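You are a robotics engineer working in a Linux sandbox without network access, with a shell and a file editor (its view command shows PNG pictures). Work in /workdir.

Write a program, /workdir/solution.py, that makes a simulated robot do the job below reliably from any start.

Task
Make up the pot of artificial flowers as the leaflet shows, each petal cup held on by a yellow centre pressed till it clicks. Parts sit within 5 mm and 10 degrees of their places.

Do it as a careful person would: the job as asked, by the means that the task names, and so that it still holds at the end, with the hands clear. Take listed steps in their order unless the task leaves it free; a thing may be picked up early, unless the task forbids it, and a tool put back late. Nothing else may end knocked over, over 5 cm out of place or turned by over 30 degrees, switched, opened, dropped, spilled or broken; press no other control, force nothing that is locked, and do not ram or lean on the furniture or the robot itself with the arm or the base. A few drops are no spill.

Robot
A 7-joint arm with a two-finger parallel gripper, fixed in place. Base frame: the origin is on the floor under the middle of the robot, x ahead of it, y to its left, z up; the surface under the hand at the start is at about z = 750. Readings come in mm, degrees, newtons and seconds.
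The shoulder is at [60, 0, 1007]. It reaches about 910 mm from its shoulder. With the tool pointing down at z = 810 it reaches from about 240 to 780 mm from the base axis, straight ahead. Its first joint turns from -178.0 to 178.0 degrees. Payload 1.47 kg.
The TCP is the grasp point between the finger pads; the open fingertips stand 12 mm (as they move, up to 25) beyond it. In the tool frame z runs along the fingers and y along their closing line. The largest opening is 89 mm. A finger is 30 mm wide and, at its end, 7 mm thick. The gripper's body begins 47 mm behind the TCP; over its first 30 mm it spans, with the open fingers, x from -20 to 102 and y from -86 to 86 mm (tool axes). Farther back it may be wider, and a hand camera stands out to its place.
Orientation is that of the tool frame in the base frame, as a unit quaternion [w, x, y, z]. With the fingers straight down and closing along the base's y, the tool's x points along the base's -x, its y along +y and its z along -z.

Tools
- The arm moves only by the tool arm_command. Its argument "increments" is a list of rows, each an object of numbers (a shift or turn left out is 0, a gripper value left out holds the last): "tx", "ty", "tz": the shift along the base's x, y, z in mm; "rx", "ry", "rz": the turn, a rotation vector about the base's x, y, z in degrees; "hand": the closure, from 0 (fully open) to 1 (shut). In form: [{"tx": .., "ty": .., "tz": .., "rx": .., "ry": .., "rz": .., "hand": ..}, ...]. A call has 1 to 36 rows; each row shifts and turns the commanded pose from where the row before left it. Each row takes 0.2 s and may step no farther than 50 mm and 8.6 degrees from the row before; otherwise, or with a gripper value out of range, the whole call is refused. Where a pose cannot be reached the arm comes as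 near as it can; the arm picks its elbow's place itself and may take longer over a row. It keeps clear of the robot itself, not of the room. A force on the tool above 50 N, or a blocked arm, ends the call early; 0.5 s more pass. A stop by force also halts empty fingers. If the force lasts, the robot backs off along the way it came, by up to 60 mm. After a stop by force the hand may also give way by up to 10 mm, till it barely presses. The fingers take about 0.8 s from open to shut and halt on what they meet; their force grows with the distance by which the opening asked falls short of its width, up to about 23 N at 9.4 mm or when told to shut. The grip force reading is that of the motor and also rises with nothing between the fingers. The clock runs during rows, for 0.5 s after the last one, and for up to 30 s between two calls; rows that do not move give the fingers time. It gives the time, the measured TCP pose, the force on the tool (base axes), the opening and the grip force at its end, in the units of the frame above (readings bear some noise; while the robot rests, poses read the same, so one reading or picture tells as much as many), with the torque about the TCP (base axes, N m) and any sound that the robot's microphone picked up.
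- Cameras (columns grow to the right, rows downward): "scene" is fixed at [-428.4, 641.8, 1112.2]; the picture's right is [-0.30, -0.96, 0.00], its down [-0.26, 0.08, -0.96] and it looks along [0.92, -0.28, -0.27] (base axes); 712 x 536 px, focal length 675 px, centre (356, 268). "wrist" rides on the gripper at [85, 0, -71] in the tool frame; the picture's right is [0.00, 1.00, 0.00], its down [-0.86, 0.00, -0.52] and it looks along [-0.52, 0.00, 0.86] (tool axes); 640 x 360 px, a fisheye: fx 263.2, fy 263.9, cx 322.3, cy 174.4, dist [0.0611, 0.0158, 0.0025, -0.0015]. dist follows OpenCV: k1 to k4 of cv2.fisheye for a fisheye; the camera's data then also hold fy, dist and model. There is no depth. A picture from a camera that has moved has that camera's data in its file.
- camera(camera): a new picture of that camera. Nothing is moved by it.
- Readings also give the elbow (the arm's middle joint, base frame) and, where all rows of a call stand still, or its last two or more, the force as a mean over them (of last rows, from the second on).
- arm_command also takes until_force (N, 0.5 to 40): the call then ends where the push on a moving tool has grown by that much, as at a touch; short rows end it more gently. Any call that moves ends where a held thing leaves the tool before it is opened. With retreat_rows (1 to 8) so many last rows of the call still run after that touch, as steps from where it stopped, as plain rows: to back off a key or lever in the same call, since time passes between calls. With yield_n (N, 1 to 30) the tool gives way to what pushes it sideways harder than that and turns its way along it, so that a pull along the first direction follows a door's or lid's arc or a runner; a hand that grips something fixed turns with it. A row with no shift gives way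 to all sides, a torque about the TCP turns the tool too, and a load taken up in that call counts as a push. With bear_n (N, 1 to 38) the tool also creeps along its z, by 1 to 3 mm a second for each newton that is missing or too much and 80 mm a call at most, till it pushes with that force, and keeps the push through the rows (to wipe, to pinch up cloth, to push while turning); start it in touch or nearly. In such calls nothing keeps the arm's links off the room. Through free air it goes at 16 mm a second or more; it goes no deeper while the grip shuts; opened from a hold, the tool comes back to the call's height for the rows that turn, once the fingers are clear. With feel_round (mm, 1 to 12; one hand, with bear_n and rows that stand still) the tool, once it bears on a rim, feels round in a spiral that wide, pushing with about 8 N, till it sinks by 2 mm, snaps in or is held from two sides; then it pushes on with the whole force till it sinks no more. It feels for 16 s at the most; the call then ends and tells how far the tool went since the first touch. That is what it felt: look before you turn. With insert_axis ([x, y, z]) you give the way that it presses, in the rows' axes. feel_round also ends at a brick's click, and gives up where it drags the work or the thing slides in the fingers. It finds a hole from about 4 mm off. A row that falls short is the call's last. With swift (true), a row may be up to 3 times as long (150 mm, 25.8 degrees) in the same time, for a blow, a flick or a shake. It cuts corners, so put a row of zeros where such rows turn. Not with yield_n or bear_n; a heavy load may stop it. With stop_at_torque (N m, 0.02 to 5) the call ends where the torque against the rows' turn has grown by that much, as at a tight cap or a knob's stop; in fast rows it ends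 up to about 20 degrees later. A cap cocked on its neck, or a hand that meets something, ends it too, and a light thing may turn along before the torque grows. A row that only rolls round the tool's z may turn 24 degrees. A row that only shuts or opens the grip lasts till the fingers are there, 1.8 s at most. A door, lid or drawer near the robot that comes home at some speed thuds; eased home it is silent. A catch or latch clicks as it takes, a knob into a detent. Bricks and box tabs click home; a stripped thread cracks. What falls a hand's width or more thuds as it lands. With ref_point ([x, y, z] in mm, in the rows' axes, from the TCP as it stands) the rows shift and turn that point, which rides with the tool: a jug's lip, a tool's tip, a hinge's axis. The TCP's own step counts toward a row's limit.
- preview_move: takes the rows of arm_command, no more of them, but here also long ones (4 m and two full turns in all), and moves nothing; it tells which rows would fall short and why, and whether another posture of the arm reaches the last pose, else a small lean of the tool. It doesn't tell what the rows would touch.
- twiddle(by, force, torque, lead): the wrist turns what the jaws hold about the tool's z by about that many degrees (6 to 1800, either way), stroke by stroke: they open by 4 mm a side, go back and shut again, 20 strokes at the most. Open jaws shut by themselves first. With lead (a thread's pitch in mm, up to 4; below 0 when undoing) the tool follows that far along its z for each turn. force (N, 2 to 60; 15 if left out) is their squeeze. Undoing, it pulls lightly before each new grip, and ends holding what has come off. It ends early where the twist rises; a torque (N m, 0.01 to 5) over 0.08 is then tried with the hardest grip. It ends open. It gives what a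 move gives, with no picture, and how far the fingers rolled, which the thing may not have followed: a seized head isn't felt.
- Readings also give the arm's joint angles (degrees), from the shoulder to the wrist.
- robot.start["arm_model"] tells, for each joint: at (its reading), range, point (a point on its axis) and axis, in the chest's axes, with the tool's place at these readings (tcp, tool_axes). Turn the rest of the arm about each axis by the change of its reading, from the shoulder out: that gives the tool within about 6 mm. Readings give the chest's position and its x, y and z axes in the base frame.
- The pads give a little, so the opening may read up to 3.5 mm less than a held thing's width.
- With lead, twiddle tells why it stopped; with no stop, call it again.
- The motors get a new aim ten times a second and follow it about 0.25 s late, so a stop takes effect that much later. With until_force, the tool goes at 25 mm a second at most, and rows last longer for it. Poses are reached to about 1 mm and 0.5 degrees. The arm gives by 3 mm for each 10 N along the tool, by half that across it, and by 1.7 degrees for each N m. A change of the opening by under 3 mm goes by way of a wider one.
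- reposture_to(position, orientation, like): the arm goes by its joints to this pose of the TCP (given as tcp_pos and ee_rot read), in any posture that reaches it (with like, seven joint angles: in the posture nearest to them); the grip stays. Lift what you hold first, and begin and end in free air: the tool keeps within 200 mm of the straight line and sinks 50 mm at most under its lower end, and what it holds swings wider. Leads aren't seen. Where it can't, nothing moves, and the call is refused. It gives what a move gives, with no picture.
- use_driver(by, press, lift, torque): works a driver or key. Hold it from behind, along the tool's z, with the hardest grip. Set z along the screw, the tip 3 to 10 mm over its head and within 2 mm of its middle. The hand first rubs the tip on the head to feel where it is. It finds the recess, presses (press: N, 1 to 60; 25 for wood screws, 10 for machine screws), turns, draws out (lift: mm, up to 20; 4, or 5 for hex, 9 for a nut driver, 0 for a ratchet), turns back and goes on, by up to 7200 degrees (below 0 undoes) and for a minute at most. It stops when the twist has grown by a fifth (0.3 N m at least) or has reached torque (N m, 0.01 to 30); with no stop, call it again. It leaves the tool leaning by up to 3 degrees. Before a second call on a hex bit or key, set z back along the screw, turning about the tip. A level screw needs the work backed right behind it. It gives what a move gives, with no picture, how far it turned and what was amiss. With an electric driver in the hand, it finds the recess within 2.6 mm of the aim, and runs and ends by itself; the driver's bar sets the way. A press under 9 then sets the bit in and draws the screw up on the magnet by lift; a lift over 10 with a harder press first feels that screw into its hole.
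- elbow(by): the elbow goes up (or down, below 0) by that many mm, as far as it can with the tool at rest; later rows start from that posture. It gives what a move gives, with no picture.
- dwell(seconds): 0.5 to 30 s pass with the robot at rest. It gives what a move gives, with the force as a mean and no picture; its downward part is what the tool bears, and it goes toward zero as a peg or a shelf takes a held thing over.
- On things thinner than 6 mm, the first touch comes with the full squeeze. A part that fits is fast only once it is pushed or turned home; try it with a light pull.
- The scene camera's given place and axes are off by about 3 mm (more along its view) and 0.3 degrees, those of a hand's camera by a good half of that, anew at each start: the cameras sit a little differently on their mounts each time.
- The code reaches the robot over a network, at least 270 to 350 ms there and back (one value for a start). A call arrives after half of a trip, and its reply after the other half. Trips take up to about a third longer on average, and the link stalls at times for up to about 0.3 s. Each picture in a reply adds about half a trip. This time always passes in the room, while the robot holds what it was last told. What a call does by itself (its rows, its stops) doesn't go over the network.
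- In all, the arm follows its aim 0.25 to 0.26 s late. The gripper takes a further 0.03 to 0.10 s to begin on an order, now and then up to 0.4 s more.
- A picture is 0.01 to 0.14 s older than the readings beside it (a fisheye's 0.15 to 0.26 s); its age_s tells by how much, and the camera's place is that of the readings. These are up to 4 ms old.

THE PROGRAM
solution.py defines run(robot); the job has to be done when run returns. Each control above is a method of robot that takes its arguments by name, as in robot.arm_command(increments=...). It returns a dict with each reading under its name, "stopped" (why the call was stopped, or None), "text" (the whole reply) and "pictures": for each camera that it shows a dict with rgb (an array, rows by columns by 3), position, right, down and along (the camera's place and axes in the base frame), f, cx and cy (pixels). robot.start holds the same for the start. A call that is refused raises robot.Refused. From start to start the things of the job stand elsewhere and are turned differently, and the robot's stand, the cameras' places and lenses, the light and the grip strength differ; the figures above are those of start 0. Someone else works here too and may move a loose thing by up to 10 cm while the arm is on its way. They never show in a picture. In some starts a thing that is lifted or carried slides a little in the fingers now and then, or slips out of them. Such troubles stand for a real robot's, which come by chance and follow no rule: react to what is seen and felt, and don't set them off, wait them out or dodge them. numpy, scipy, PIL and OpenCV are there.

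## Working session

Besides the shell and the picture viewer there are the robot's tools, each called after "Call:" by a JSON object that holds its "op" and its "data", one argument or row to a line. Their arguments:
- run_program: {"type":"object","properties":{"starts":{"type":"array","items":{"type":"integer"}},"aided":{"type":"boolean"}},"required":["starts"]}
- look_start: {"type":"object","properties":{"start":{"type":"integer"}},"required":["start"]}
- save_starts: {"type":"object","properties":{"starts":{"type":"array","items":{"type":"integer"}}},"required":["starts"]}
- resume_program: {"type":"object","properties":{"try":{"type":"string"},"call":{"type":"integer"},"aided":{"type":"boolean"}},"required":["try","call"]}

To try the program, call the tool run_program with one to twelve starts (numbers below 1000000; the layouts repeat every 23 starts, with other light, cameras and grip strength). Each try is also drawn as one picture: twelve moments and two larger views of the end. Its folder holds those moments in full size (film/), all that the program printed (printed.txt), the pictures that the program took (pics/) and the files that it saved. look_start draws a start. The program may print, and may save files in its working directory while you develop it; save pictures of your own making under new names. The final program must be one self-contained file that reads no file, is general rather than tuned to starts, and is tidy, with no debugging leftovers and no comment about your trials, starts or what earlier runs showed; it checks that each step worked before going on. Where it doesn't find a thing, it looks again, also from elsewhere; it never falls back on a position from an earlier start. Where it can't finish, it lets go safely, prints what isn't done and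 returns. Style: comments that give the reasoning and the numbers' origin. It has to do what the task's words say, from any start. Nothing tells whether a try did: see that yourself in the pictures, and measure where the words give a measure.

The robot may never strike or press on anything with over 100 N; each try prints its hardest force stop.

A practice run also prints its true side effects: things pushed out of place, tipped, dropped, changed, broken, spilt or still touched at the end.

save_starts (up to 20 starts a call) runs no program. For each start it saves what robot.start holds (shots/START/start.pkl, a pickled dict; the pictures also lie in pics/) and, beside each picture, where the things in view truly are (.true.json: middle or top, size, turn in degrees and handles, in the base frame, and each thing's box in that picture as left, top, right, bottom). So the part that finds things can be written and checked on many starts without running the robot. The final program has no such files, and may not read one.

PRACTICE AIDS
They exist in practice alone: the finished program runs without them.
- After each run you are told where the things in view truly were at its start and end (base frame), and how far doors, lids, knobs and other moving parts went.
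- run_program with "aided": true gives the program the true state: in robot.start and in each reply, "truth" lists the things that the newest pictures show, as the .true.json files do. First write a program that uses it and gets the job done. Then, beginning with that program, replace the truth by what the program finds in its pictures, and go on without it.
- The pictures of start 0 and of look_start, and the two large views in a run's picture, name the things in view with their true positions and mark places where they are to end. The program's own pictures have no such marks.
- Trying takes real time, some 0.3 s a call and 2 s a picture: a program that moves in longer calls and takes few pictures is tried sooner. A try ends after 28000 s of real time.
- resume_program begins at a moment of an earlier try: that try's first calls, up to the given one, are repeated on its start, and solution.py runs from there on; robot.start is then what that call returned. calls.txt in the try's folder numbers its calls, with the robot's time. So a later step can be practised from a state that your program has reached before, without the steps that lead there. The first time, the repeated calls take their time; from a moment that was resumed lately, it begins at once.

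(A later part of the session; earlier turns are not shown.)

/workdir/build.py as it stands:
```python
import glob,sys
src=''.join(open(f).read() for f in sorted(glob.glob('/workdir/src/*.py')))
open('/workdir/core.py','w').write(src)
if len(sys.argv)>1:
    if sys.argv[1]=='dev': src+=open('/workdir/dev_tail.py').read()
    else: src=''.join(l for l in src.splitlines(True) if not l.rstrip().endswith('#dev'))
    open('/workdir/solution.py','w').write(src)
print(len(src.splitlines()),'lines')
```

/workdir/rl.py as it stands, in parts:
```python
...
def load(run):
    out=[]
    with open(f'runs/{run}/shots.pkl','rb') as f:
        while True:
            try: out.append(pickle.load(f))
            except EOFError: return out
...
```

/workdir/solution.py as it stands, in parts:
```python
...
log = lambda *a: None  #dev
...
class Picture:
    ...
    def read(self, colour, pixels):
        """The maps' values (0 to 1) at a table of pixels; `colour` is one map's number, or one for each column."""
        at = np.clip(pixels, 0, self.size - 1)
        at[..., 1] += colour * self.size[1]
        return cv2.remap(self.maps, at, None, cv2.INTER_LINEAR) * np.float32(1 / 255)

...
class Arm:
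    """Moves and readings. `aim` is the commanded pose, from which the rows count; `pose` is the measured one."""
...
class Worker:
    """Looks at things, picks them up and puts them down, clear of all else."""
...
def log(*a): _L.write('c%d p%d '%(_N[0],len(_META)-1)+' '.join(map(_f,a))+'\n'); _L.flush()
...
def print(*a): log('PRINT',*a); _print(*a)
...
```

Call:
{"op": "run_program", "data": {
  "starts": [8,31],
  "aided": true
}}

```text
start 8: the program ran to its end; ended at 1790 s after 744 calls; force stops 0; side effects: none; picture: runs/033_start8/film.png
truly, at the start (base frame, mm): square pot middle [313.0, 433.0, 791.0], turned 139.0 degrees; stem block middle [212.0, 369.0, 775.0], turned -16.0 degrees; flower stem middle [292.0, 586.0, 825.0], turned -43.0 degrees; petal cup middle [363.0, 320.0, 770.0], turned -43.0 degrees; flower stem middle [252.0, 624.0, 825.0], turned -43.0 degrees; petal cup middle [425.0, 261.0, 770.0], turned -43.0 degrees; flower stem middle [213.0, 662.0, 825.0], turned -43.0 degrees; petal cup middle [269.0, 306.0, 770.0], turned 110.0 degrees; flower stem middle [173.0, 700.0, 825.0], turned -43.0 degrees; petal cup middle [322.0, 231.0, 770.0], turned 133.0 degrees; leaf sprig middle [91.0, 567.0, 773.0], turned 75.0 degrees; leaf sprig middle [393.0, 563.0, 768.0], turned 170.0 degrees; leaf sprig middle [197.0, 578.0, 773.0], turned 139.0 degrees; leaf sprig middle [28.0, 522.0, 773.0], turned -165.0 degrees; bud spike middle [485.0, 383.0, 848.0], turned -43.0 degrees; flower centre middle [607.0, 342.0, 770.0], turned -151.0 degrees
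truly, at the end (base frame, mm): square pot middle [313.0, 433.0, 791.0], turned 139.0 degrees; stem block middle [312.0, 433.0, 819.0], turned -41.0 degrees; flower stem middle [334.0, 457.0, 870.0], turned 14.0 degrees; petal cup middle [354.0, 400.0, 927.0], turned -76.0 degrees; flower stem middle [337.0, 413.0, 870.0], turned -120.0 degrees; petal cup middle [348.0, 472.0, 927.0], turned 35.0 degrees; flower stem middle [288.0, 454.0, 870.0], turned 127.0 degrees; petal cup middle [277.0, 394.0, 927.0], turned 139.0 degrees; flower stem middle [291.0, 409.0, 870.0], turned 14.0 degrees; petal cup middle [273.0, 467.0, 927.0], turned -30.0 degrees; leaf sprig middle [273.0, 429.0, 855.0], turned -46.0 degrees; leaf sprig middle [315.0, 393.0, 855.0], turned -36.0 degrees; leaf sprig middle [353.0, 436.0, 855.0], turned 124.0 degrees; leaf sprig middle [310.0, 473.0, 855.0], turned -166.0 degrees; bud spike middle [315.0, 433.0, 896.0], turned 101.0 degrees; flower centre middle [276.0, 393.0, 933.0], turned 111.0 degrees
Setback: there is no clear way there.
Setback: the flower centre does not go in.
The pot of flowers is made up.

start 31: the program ran to its end; ended at 1661 s after 649 calls; force stops 0; side effects: none; picture: runs/033_start31/film.png
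truly, at the start (base frame, mm): square pot middle [313.0, 433.0, 791.0], turned 139.0 degrees; stem block middle [212.0, 369.0, 775.0], turned -16.0 degrees; flower stem middle [292.0, 586.0, 825.0], turned -43.0 degrees; petal cup middle [363.0, 320.0, 770.0], turned -43.0 degrees; flower stem middle [252.0, 624.0, 825.0], turned -43.0 degrees; petal cup middle [425.0, 261.0, 770.0], turned -43.0 degrees; flower stem middle [213.0, 662.0, 825.0], turned -43.0 degrees; petal cup middle [269.0, 306.0, 770.0], turned 110.0 degrees; flower stem middle [173.0, 700.0, 825.0], turned -43.0 degrees; petal cup middle [322.0, 231.0, 770.0], turned 133.0 degrees; leaf sprig middle [91.0, 567.0, 773.0], turned 75.0 degrees; leaf sprig middle [393.0, 563.0, 768.0], turned 170.0 degrees; leaf sprig middle [197.0, 578.0, 773.0], turned 139.0 degrees; leaf sprig middle [28.0, 522.0, 773.0], turned -165.0 degrees; bud spike middle [485.0, 383.0, 848.0], turned -43.0 degrees; flower centre middle [607.0, 342.0, 770.0], turned -151.0 degrees
truly, at the end (base frame, mm): square pot middle [313.0, 433.0, 791.0], turned 139.0 degrees; stem block middle [313.0, 433.0, 819.0], turned -41.0 degrees; flower stem middle [289.0, 454.0, 870.0], turned 127.0 degrees; petal cup middle [353.0, 399.0, 927.0], turned -77.0 degrees; flower stem middle [337.0, 412.0, 870.0], turned -120.0 degrees; petal cup middle [346.0, 473.0, 927.0], turned -140.0 degrees; flower stem middle [333.0, 457.0, 870.0], turned 12.0 degrees; petal cup middle [278.0, 394.0, 927.0], turned -21.0 degrees; flower stem middle [292.0, 409.0, 870.0], turned 37.0 degrees; petal cup middle [273.0, 468.0, 927.0], turned -18.0 degrees; leaf sprig middle [273.0, 430.0, 855.0], turned -45.0 degrees; leaf sprig middle [315.0,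 393.0, 855.0], turned -36.0 degrees; leaf sprig middle [353.0, 436.0, 855.0], turned 133.0 degrees; leaf sprig middle [309.0, 473.0, 855.0], turned -99.0 degrees; bud spike middle [312.0, 436.0, 896.0], turned -11.0 degrees; flower centre middle [347.0, 475.0, 933.0], turned 119.0 degrees
Setback: the petal cup is not where it was taken to be.
The pot of flowers is made up.
```

```bash
cd /workdir; grep END runs/033*/log.txt; grep END runs/031*/log.txt | cut -c1-70; ls -l --time-style=full-iso runs/033_start8/ runs/033_start31 | cut -c24-100; nproc; uptime; grep -n "PRINT\|short by\|reposture\|push flower centre\|push bud" runs/033_start8/log.txt | cut -c1-170
```

```text
runs/033_start31/log.txt:c649 p171 END cpu 134 real 5790
runs/033_start8/log.txt:c744 p186 END cpu 156 real 6351
runs/031_start128/log.txt:c568 p146 END cpu 77 real 2075
runs/031_start139/log.txt:c554 p148 END cpu 59 real 2010
runs/031_start140/log.txt:c559 p148 END cpu 77 real 2097
runs/031_start141/log.txt:c588 p147 END cpu 57 real 1997
runs/031_start142/log.txt:c566 p147 END cpu 64 real 1925
runs/031_start143/log.txt:c504 p141 END cpu 78 real 1876
runs/031_start144/log.txt:c565 p161 END cpu 79 real 2041
runs/031_start145/log.txt:c596 p147 END cpu 74 real 2108
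runs/031_start146/log.txt:c704 p185 END cpu 404 real 3316
runs/031_start154/log.txt:c526 p144 END cpu 57 real 1916
runs/031_start158/log.txt:c573 p145 END cpu 69 real 2025
runs/031_start159/log.txt:c557 p143 END cpu 75 real 2014


t    14796 1970-01-01 00:00:00.000000000 +0000 calls.txt
t     4096 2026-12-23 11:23:22.205596758 +0000 film
t  1394722 1970-01-01 00:00:00.000000000 +0000 film.png
t    22253 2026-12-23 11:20:34.977590646 +0000 log.txt
t    16384 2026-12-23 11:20:17.703644722 +0000 pics
t       87 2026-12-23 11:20:34.977590646 +0000 printed.txt
t 54417880 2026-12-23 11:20:17.733590016 +0000 shots.pkl
t   125739 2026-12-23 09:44:03.925826586 +0000 solution.py



t    17042 1970-01-01 00:00:00.000000000 +0000 calls.txt
t     4096 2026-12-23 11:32:20.233616423 +0000 film
t  1555191 1970-01-01 00:00:00.000000000 +0000 film.png
t    25583 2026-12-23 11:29:55.909611148 +0000 log.txt
t    20480 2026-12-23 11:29:43.835830278 +0000 pics
t      112 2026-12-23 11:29:55.909611148 +0000 printed.txt
t 59663616 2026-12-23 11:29:43.877610708 +0000 shots.pkl
t   125739 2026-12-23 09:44:04.135086414 +0000 solution.py
2
 11:32:50 up 21:18,  0 users,  load average: 0.04, 0.03, 0.00
148:c400 p111    >> (out of reach, approached as far as the arm can: row 31 (row 31: the arm would meet the robot's body; short by 13.0 mm and 0.0 degrees))
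149:c400 p111 travel: reposture True [123.5 328.2 813.8] [114.1 269.4 975.9] (89.30 -57.20 17.60 167.10 -29.20 59.40 86.90)
150:c404 p111    >> (out of reach, approached as far as the arm can: row 23 (row 23: the arm would meet the robot's body; short by 12.0 mm and 1.0 degrees))
151:c404 p111 travel: reposture True [123.5 328.2 813.8] [41.0 325.7 933.9] (154.70 -29.70 -34.40 149.50 -53.60 77.30 118.30)
152:c405 p111    >> (out of reach, approached as far as the arm can: row 4 (row 4: the arm would meet the robot's body; short by 15.0 mm and 0.0 degrees))
153:c407 p111 PRINT Setback: there is no clear way there.
178:c468 p127 push flower centre foot [-0.6 0.6 9.9] force [-0.9 0.2 -1.3] True ()
181:c483 p129 push flower centre foot [0.0 0.5 9.6] force [-0.1 0.1 -0.6] True ()
184:c496 p131 push flower centre foot [0.9 -0.4 9.1] force [0.1 -0.5 -0.3] True ()
187:c504 p133 push flower centre foot [-1.4 -0.3 9.1] force [0.1 -0.9 -1.0] True ()
190:c511 p135 push flower centre foot [-0.3 1.9 8.8] force [-0.6 0.7 -0.4] True ()
193:c518 p137 push flower centre foot [0.0 -0.7 8.4] force [-0.9 -0.5 -0.5] True ()
196:c528 p139 push flower centre foot [0.4 0.4 0.3] force [0.1 0.3 -0.9] True ()
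199:c543 p141 push flower centre foot [-2.4 -1.8 8.7] force [-0.3 0.0 -2.7] True ()
202:c556 p143 push flower centre foot [0.4 -1.4 0.7] force [-0.7 -0.3 -0.9] True ()
205:c568 p145 push flower centre foot [-1.6 1.7 9.1] force [-1.7 0.3 -1.6] True ()
206:c569 p145 PRINT Setback: the flower centre does not go in.
218:c602 p153 push flower centre foot [0.3 0.9 -0.2] force [-0.2 0.0 -1.0] True (heard: snap)
230:c631 p160 push flower centre foot [-1.1 0.1 0.8] force [1.5 0.0 -1.0] True (heard: snap)
242:c661 p167 push flower centre foot [-1.4 -0.1 0.5] force [1.3 0.2 -0.6] True (heard: snap)
254:c688 p171    >> (out of reach, approached as far as the arm can: row 19 (row 19: joint 1, 7 at its end (1 is at the shoulder); short by 1.0 mm and 4.0 degrees))
255:c688 p171 travel: reposture True [252.5 279.0 833.0] [279.5 260.3 832.5] (175.50 -13.80 -158.80 142.30 -124.90 -37.70 175.10)
256:c689 p171    >> (out of reach, approached as far as the arm can: row 2 (row 2: joint 1, 7 at its end (1 is at the shoulder); short by 38.0 mm and 1.0 degrees))
257:c690 p171    >> (out of reach, approached as far as the arm can: row 2 (row 2: joint 1, 7 at its end (1 is at the shoulder); short by 10.0 mm and 1.0 degrees))
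266:c709 p177 push flower centre foot [-1.2 -0.7 1.1] force [0.5 -0.8 -0.3] True (heard: snap)
277:c737 p185 push bud spike foot [0.7 0.5 -0.1] force [-0.9 -0.9 -1.3] True ()
279:c744 p186 PRINT The pot of flowers is made up.
```

View /workdir/runs/033_start8/film.png

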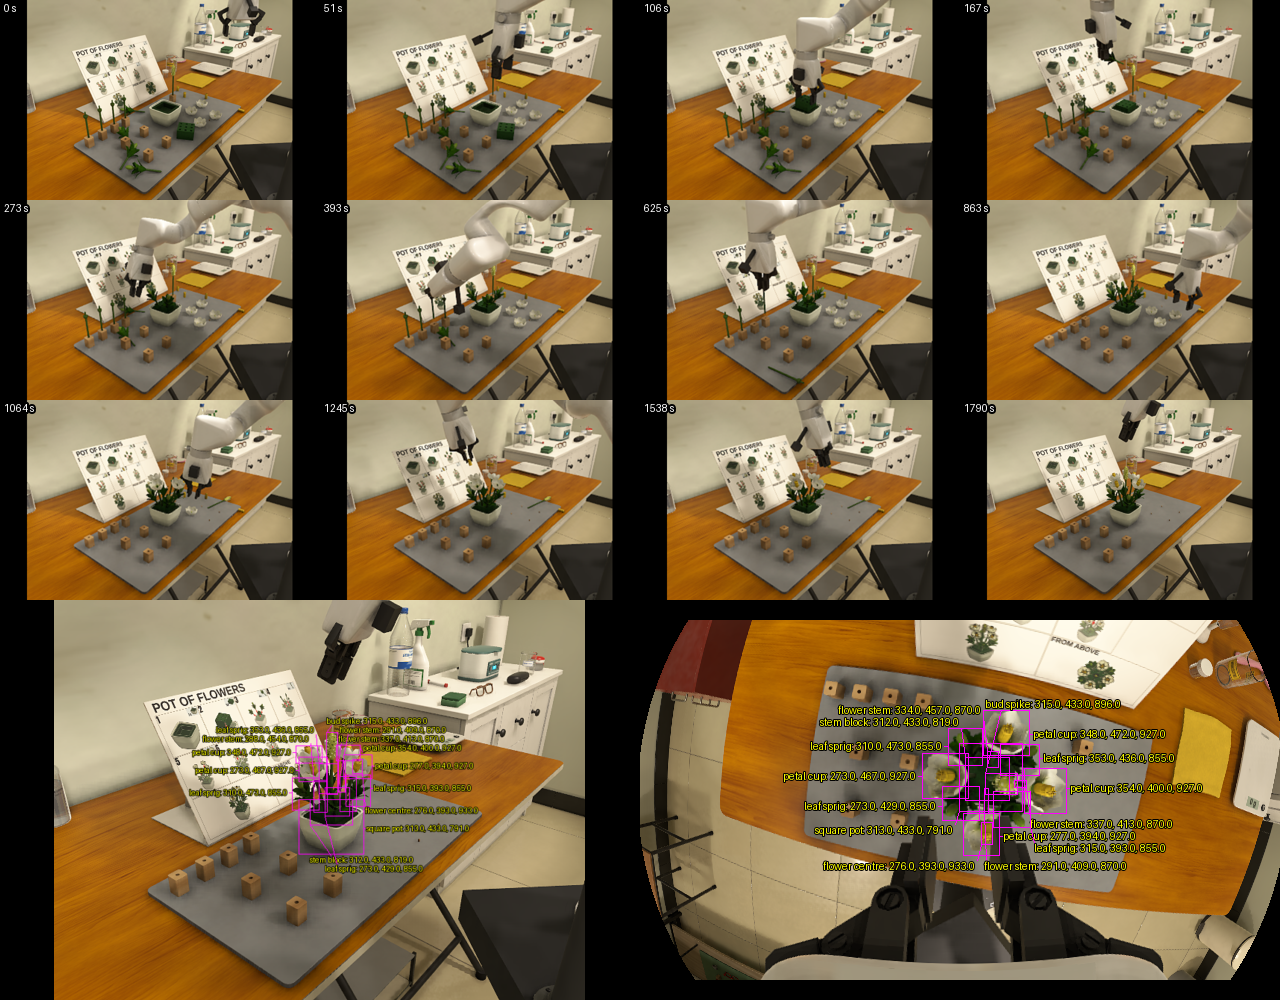

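```bash
cd /workdir; python build.py final; awk 'length>120' solution.py | wc -l; grep -c "#dev\|log(" solution.py; python -c "import ast;ast.parse(open('solution.py').read())"; python - <<'E'
import os,glob,time
for r in ['033_start8','033_start31','032_start8','032_start13','031_start146','031_start140']:
    fs=sorted(glob.glob(f'runs/{r}/pics/*.png'))
    t=[os.path.getmtime(f) for f in fs]
    print(r,len(fs),time.strftime('%H:%M',time.gmtime(t[0])),[round((t[min(i+20,len(t)-1)]-t[i])/60,1) for i in range(0,len(t),20)])
for d in sorted(glob.glob('runs/031*')):
    print(d[5:],time.strftime('%H:%M',time.gmtime(os.path.getmtime(d+'/solution.py'))),time.strftime('%H:%M',time.gmtime(os.path.getmtime(d+'/log.txt'))),time.strftime('%H:%M',time.gmtime(os.path.getmtime(d+'/film'))),end=' | ')
E
```

```text
2254 lines
0
3
033_start8 189 00:00 [0.0, 0.0, 0.0, 0.0, 0.0, 0.0, 0.0, 0.0, 0.0, 0.0]
033_start31 174 00:00 [0.0, 0.0, 0.0, 0.0, 0.0, 0.0, 0.0, 0.0, 0.0]
032_start8 267 00:00 [0.0, 0.0, 0.0, 0.0, 0.0, 0.0, 0.0, 0.0, 0.0, 0.0, 0.0, 0.0, 0.0, 0.0]
032_start13 161 00:00 [0.0, 0.0, 0.0, 0.0, 0.0, 0.0, 0.0, 0.0, 0.0]
031_start146 188 00:00 [0.0, 0.0, 0.0, 0.0, 0.0, 0.0, 0.0, 0.0, 0.0, 0.0]
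031_start140 151 00:00 [0.0, 0.0, 0.0, 0.0, 0.0, 0.0, 0.0, 0.0]
031_start128 06:27 07:02 07:03 | 031_start139 06:26 06:59 07:00 | 031_start140 06:27 07:02 07:03 | 031_start141 06:26 07:00 07:01 | 031_start142 06:26 06:58 07:00 | 031_start143 06:26 06:57 06:58 | 031_start144 06:26 07:00 07:02 | 031_start145 06:27 07:02 07:03 | 031_start146 06:26 07:21 07:22 | 031_start154 06:26 06:58 06:59 | 031_start158 06:26 07:00 07:01 | 031_start159 06:27 07:01 07:02 | 
```

```bash
cd /workdir; grep -n "#dev\|log(" solution.py | cut -c1-150; python - <<'E'
import os,glob,time
for r in ['033_start8','033_start31','032_start8','032_start13','031_start146','031_start140']:
    fs=sorted(glob.glob(f'runs/{r}/pics/*.png'))
    t=[os.stat(f).st_ctime for f in fs]
    print(r,len(fs),time.strftime('%H:%M',time.gmtime(t[0])),[round((t[min(i+20,len(t)-1)]-t[i])/60,1) for i in range(0,len(t),20)])
E
```

```text
201:        logs = np.log(cv2.GaussianBlur(self.rgb.astype(np.float32), (0, 0), 0.6) / np.float32(white) + 3)
266:        logs = cv2.GaussianBlur(np.log(self.rgb[..., 1] + np.float32(10)), (0, 0), 0.7)
799:        evidence += np.log(view.speckle(head) / view.speckle(foot))
033_start8 189 09:44 [4.3, 9.0, 11.1, 8.1, 7.9, 14.2, 12.7, 18.6, 15.5, 4.3]
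033_start31 174 09:44 [4.6, 10.6, 11.3, 9.1, 9.3, 12.7, 12.4, 16.6, 9.5]
032_start8 267 07:40 [2.4, 97.5, -93.5, 6.1, 3.3, 3.5, 3.5, 3.6, 5.6, 10.4, 10.8, 9.1, 20.0, 6.2]
032_start13 161 07:40 [2.5, 4.9, 5.4, 3.5, 3.8, 3.6, 3.7, 4.0, 0.0]
031_start146 188 06:26 [3.4, 5.4, 10.4, 9.7, 4.4, 5.4, 4.7, 4.8, 5.5, 1.5]
031_start140 151 06:27 [3.3, 4.5, 4.7, 3.4, 4.0, 7.1, 4.9, 2.9]
```

```bash
cd /workdir; cp solution.py final_candidate.py; cat >> solution.py <<'E'


import time
_picture, _times = Worker.picture, [time.time()]
def _timed(self):
    picture = _picture(self)
    _times.append(time.time())
    if len(_times) > 16:
        print("probe", [round(t - _times[1]) for t in _times[1:]])
        raise SystemExit("probe over")
    return picture
Worker.picture = _timed
E
python - <<'E'
import os,glob
for r in ['033_start8','032_start8']:
    fs=sorted(glob.glob(f'runs/{r}/pics/*wrist*.png'))[:18]
    t=[os.stat(f).st_ctime for f in fs]
    print(r,os.path.basename(fs[0]),os.path.basename(fs[1]),[round(x-t[1]) for x in t[1:]])
E
```

```text
033_start8 000_wrist.png 005_wrist.png [0, 12, 22, 29, 40, 49, 57, 66, 74, 115, 121, 135, 149, 160, 170, 190, 201]
032_start8 000_wrist.png 005_wrist.png [0, 5, 10, 15, 21, 26, 30, 35, 39, 73, 77, 83, 90, 96, 101, 110, 116]
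```

Call:
{"op": "resume_program", "data": {
  "try": "033_start8",
  "call": 0
}}

```text
refused: call: 1 to 744 in that try
```

```bash
cd /workdir; cp final_candidate.py solution.py
```

```text
(no output)
```

```bash
cd /workdir; head -7 runs/033_start8/calls.txt; ls shots | tr '\n' ' '; cat >> solution.py <<'E'


import time, pickle
_picture, _times, _run = Worker.picture, [time.time()], run
def _timed(self):
    picture = _picture(self)
    _times.append(time.time())
    if len(_times) > 9:
        print("probe", [round(t - _times[1]) for t in _times[1:]])
        raise SystemExit("probe over")
    return picture
Worker.picture = _timed
def run(robot):
    print(sorted(robot.start))
    old = pickle.load(open("/workdir/shots/8/start.pkl", "rb"))
    for key in ("arm_model",):
        robot.start.setdefault(key, old[key])
    _run(robot)
E
ls shots/8; grep -n camera runs/033_start8/calls.txt | head -2
```

```text
1 0.9 s arm_command
2 1.9 s arm_command
3 5.8 s reposture_to
4 6.1 s camera
5 9.5 s arm_command
6 9.8 s camera
7 12.9 s arm_command
0 1 10 11 12 13 14 15 16 17 18 19 2 20 21 22 3 4 5 6 7 8 9 pics
start.pkl
4:4 6.1 s camera
6:6 9.8 s camera
```

Call:
{"op": "resume_program", "data": {
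  "try": "033_start8",
  "call": 4
}}

```text
start 8: the program crashed; ended at 38 s after 21 calls; force stops 0; side effects: none; picture: runs/034_start8/film.png
truly, at the start (base frame, mm): square pot middle [313.0, 433.0, 791.0], turned 139.0 degrees; stem block middle [212.0, 369.0, 775.0], turned -16.0 degrees; flower stem middle [292.0, 586.0, 825.0], turned -43.0 degrees; petal cup middle [363.0, 320.0, 770.0], turned -43.0 degrees; flower stem middle [252.0, 624.0, 825.0], turned -43.0 degrees; petal cup middle [425.0, 261.0, 770.0], turned -43.0 degrees; flower stem middle [213.0, 662.0, 825.0], turned -43.0 degrees; petal cup middle [269.0, 306.0, 770.0], turned 110.0 degrees; flower stem middle [173.0, 700.0, 825.0], turned -43.0 degrees; petal cup middle [322.0, 231.0, 770.0], turned 133.0 degrees; leaf sprig middle [91.0, 567.0, 773.0], turned 75.0 degrees; leaf sprig middle [393.0, 563.0, 768.0], turned 170.0 degrees; leaf sprig middle [197.0, 578.0, 773.0], turned 139.0 degrees; leaf sprig middle [28.0, 522.0, 773.0], turned -165.0 degrees; bud spike middle [485.0, 383.0, 848.0], turned -43.0 degrees; flower centre middle [607.0, 342.0, 770.0], turned -151.0 degrees
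truly, at the end (base frame, mm): square pot middle [313.0, 433.0, 791.0], turned 139.0 degrees; stem block middle [212.0, 369.0, 775.0], turned -16.0 degrees; flower stem middle [292.0, 586.0, 825.0], turned -43.0 degrees; petal cup middle [363.0, 320.0, 770.0], turned -43.0 degrees; flower stem middle [252.0, 624.0, 825.0], turned -43.0 degrees; petal cup middle [425.0, 261.0, 770.0], turned -43.0 degrees; flower stem middle [213.0, 662.0, 825.0], turned -43.0 degrees; petal cup middle [269.0, 306.0, 770.0], turned 110.0 degrees; flower stem middle [173.0, 700.0, 825.0], turned -43.0 degrees; petal cup middle [322.0, 231.0, 770.0], turned 133.0 degrees; leaf sprig middle [91.0, 567.0, 773.0], turned 75.0 degrees; leaf sprig middle [393.0, 563.0, 768.0], turned 170.0 degrees; leaf sprig middle [197.0, 578.0, 773.0], turned 139.0 degrees; leaf sprig middle [28.0, 522.0, 773.0], turned -165.0 degrees; bud spike middle [485.0, 383.0, 848.0], turned -43.0 degrees; flower centre middle [607.0, 342.0, 770.0], turned -151.0 degrees
['arm_model', 'chest axes', 'chest position', 'clock', 'ee_rot', 'elbow', 'grasp_force', 'joint angles', 'moment', 'pictures', 'stopped', 'taken', 'tcp_pos', 'text', 'width', 'wrist_force']
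probe [0, 7, 11, 15, 21, 30, 42, 54, 65]
probe over
```

```bash
cd /workdir; cp final_candidate.py solution.py; cat runs/034*/printed.txt | cut -c1-400
```

```text
['arm_model', 'chest axes', 'chest position', 'clock', 'ee_rot', 'elbow', 'grasp_force', 'joint angles', 'moment', 'pictures', 'stopped', 'taken', 'tcp_pos', 'text', 'width', 'wrist_force']
probe [0, 7, 11, 15, 21, 30, 42, 54, 65]
probe over
```

```bash
cd /workdir; cp final_candidate.py solution.py; cat >> solution.py <<E


import time
_note, _run, _heard = Arm.note, run, []
def _timed(self, reply):
    if time.time() > $(date -d '13:30:00' +%s):
        raise SystemExit("cut off by the test's wall-clock limit")
    _note(self, reply)
    _heard.extend(line[7:] for line in self.text.split("\n") if line.startswith("heard: "))
Arm.note = _timed
def run(robot):
    try:
        _run(robot)
    finally:
        print("heard", _heard)
E
tail -16 solution.py | head -6; python -c "import solution,time;print(time.time())"
```

```text
        print("The pot of flowers is made up.")


import time
_note, _run, _heard = Arm.note, run, []
def _timed(self, reply):
1798025936.983583
```

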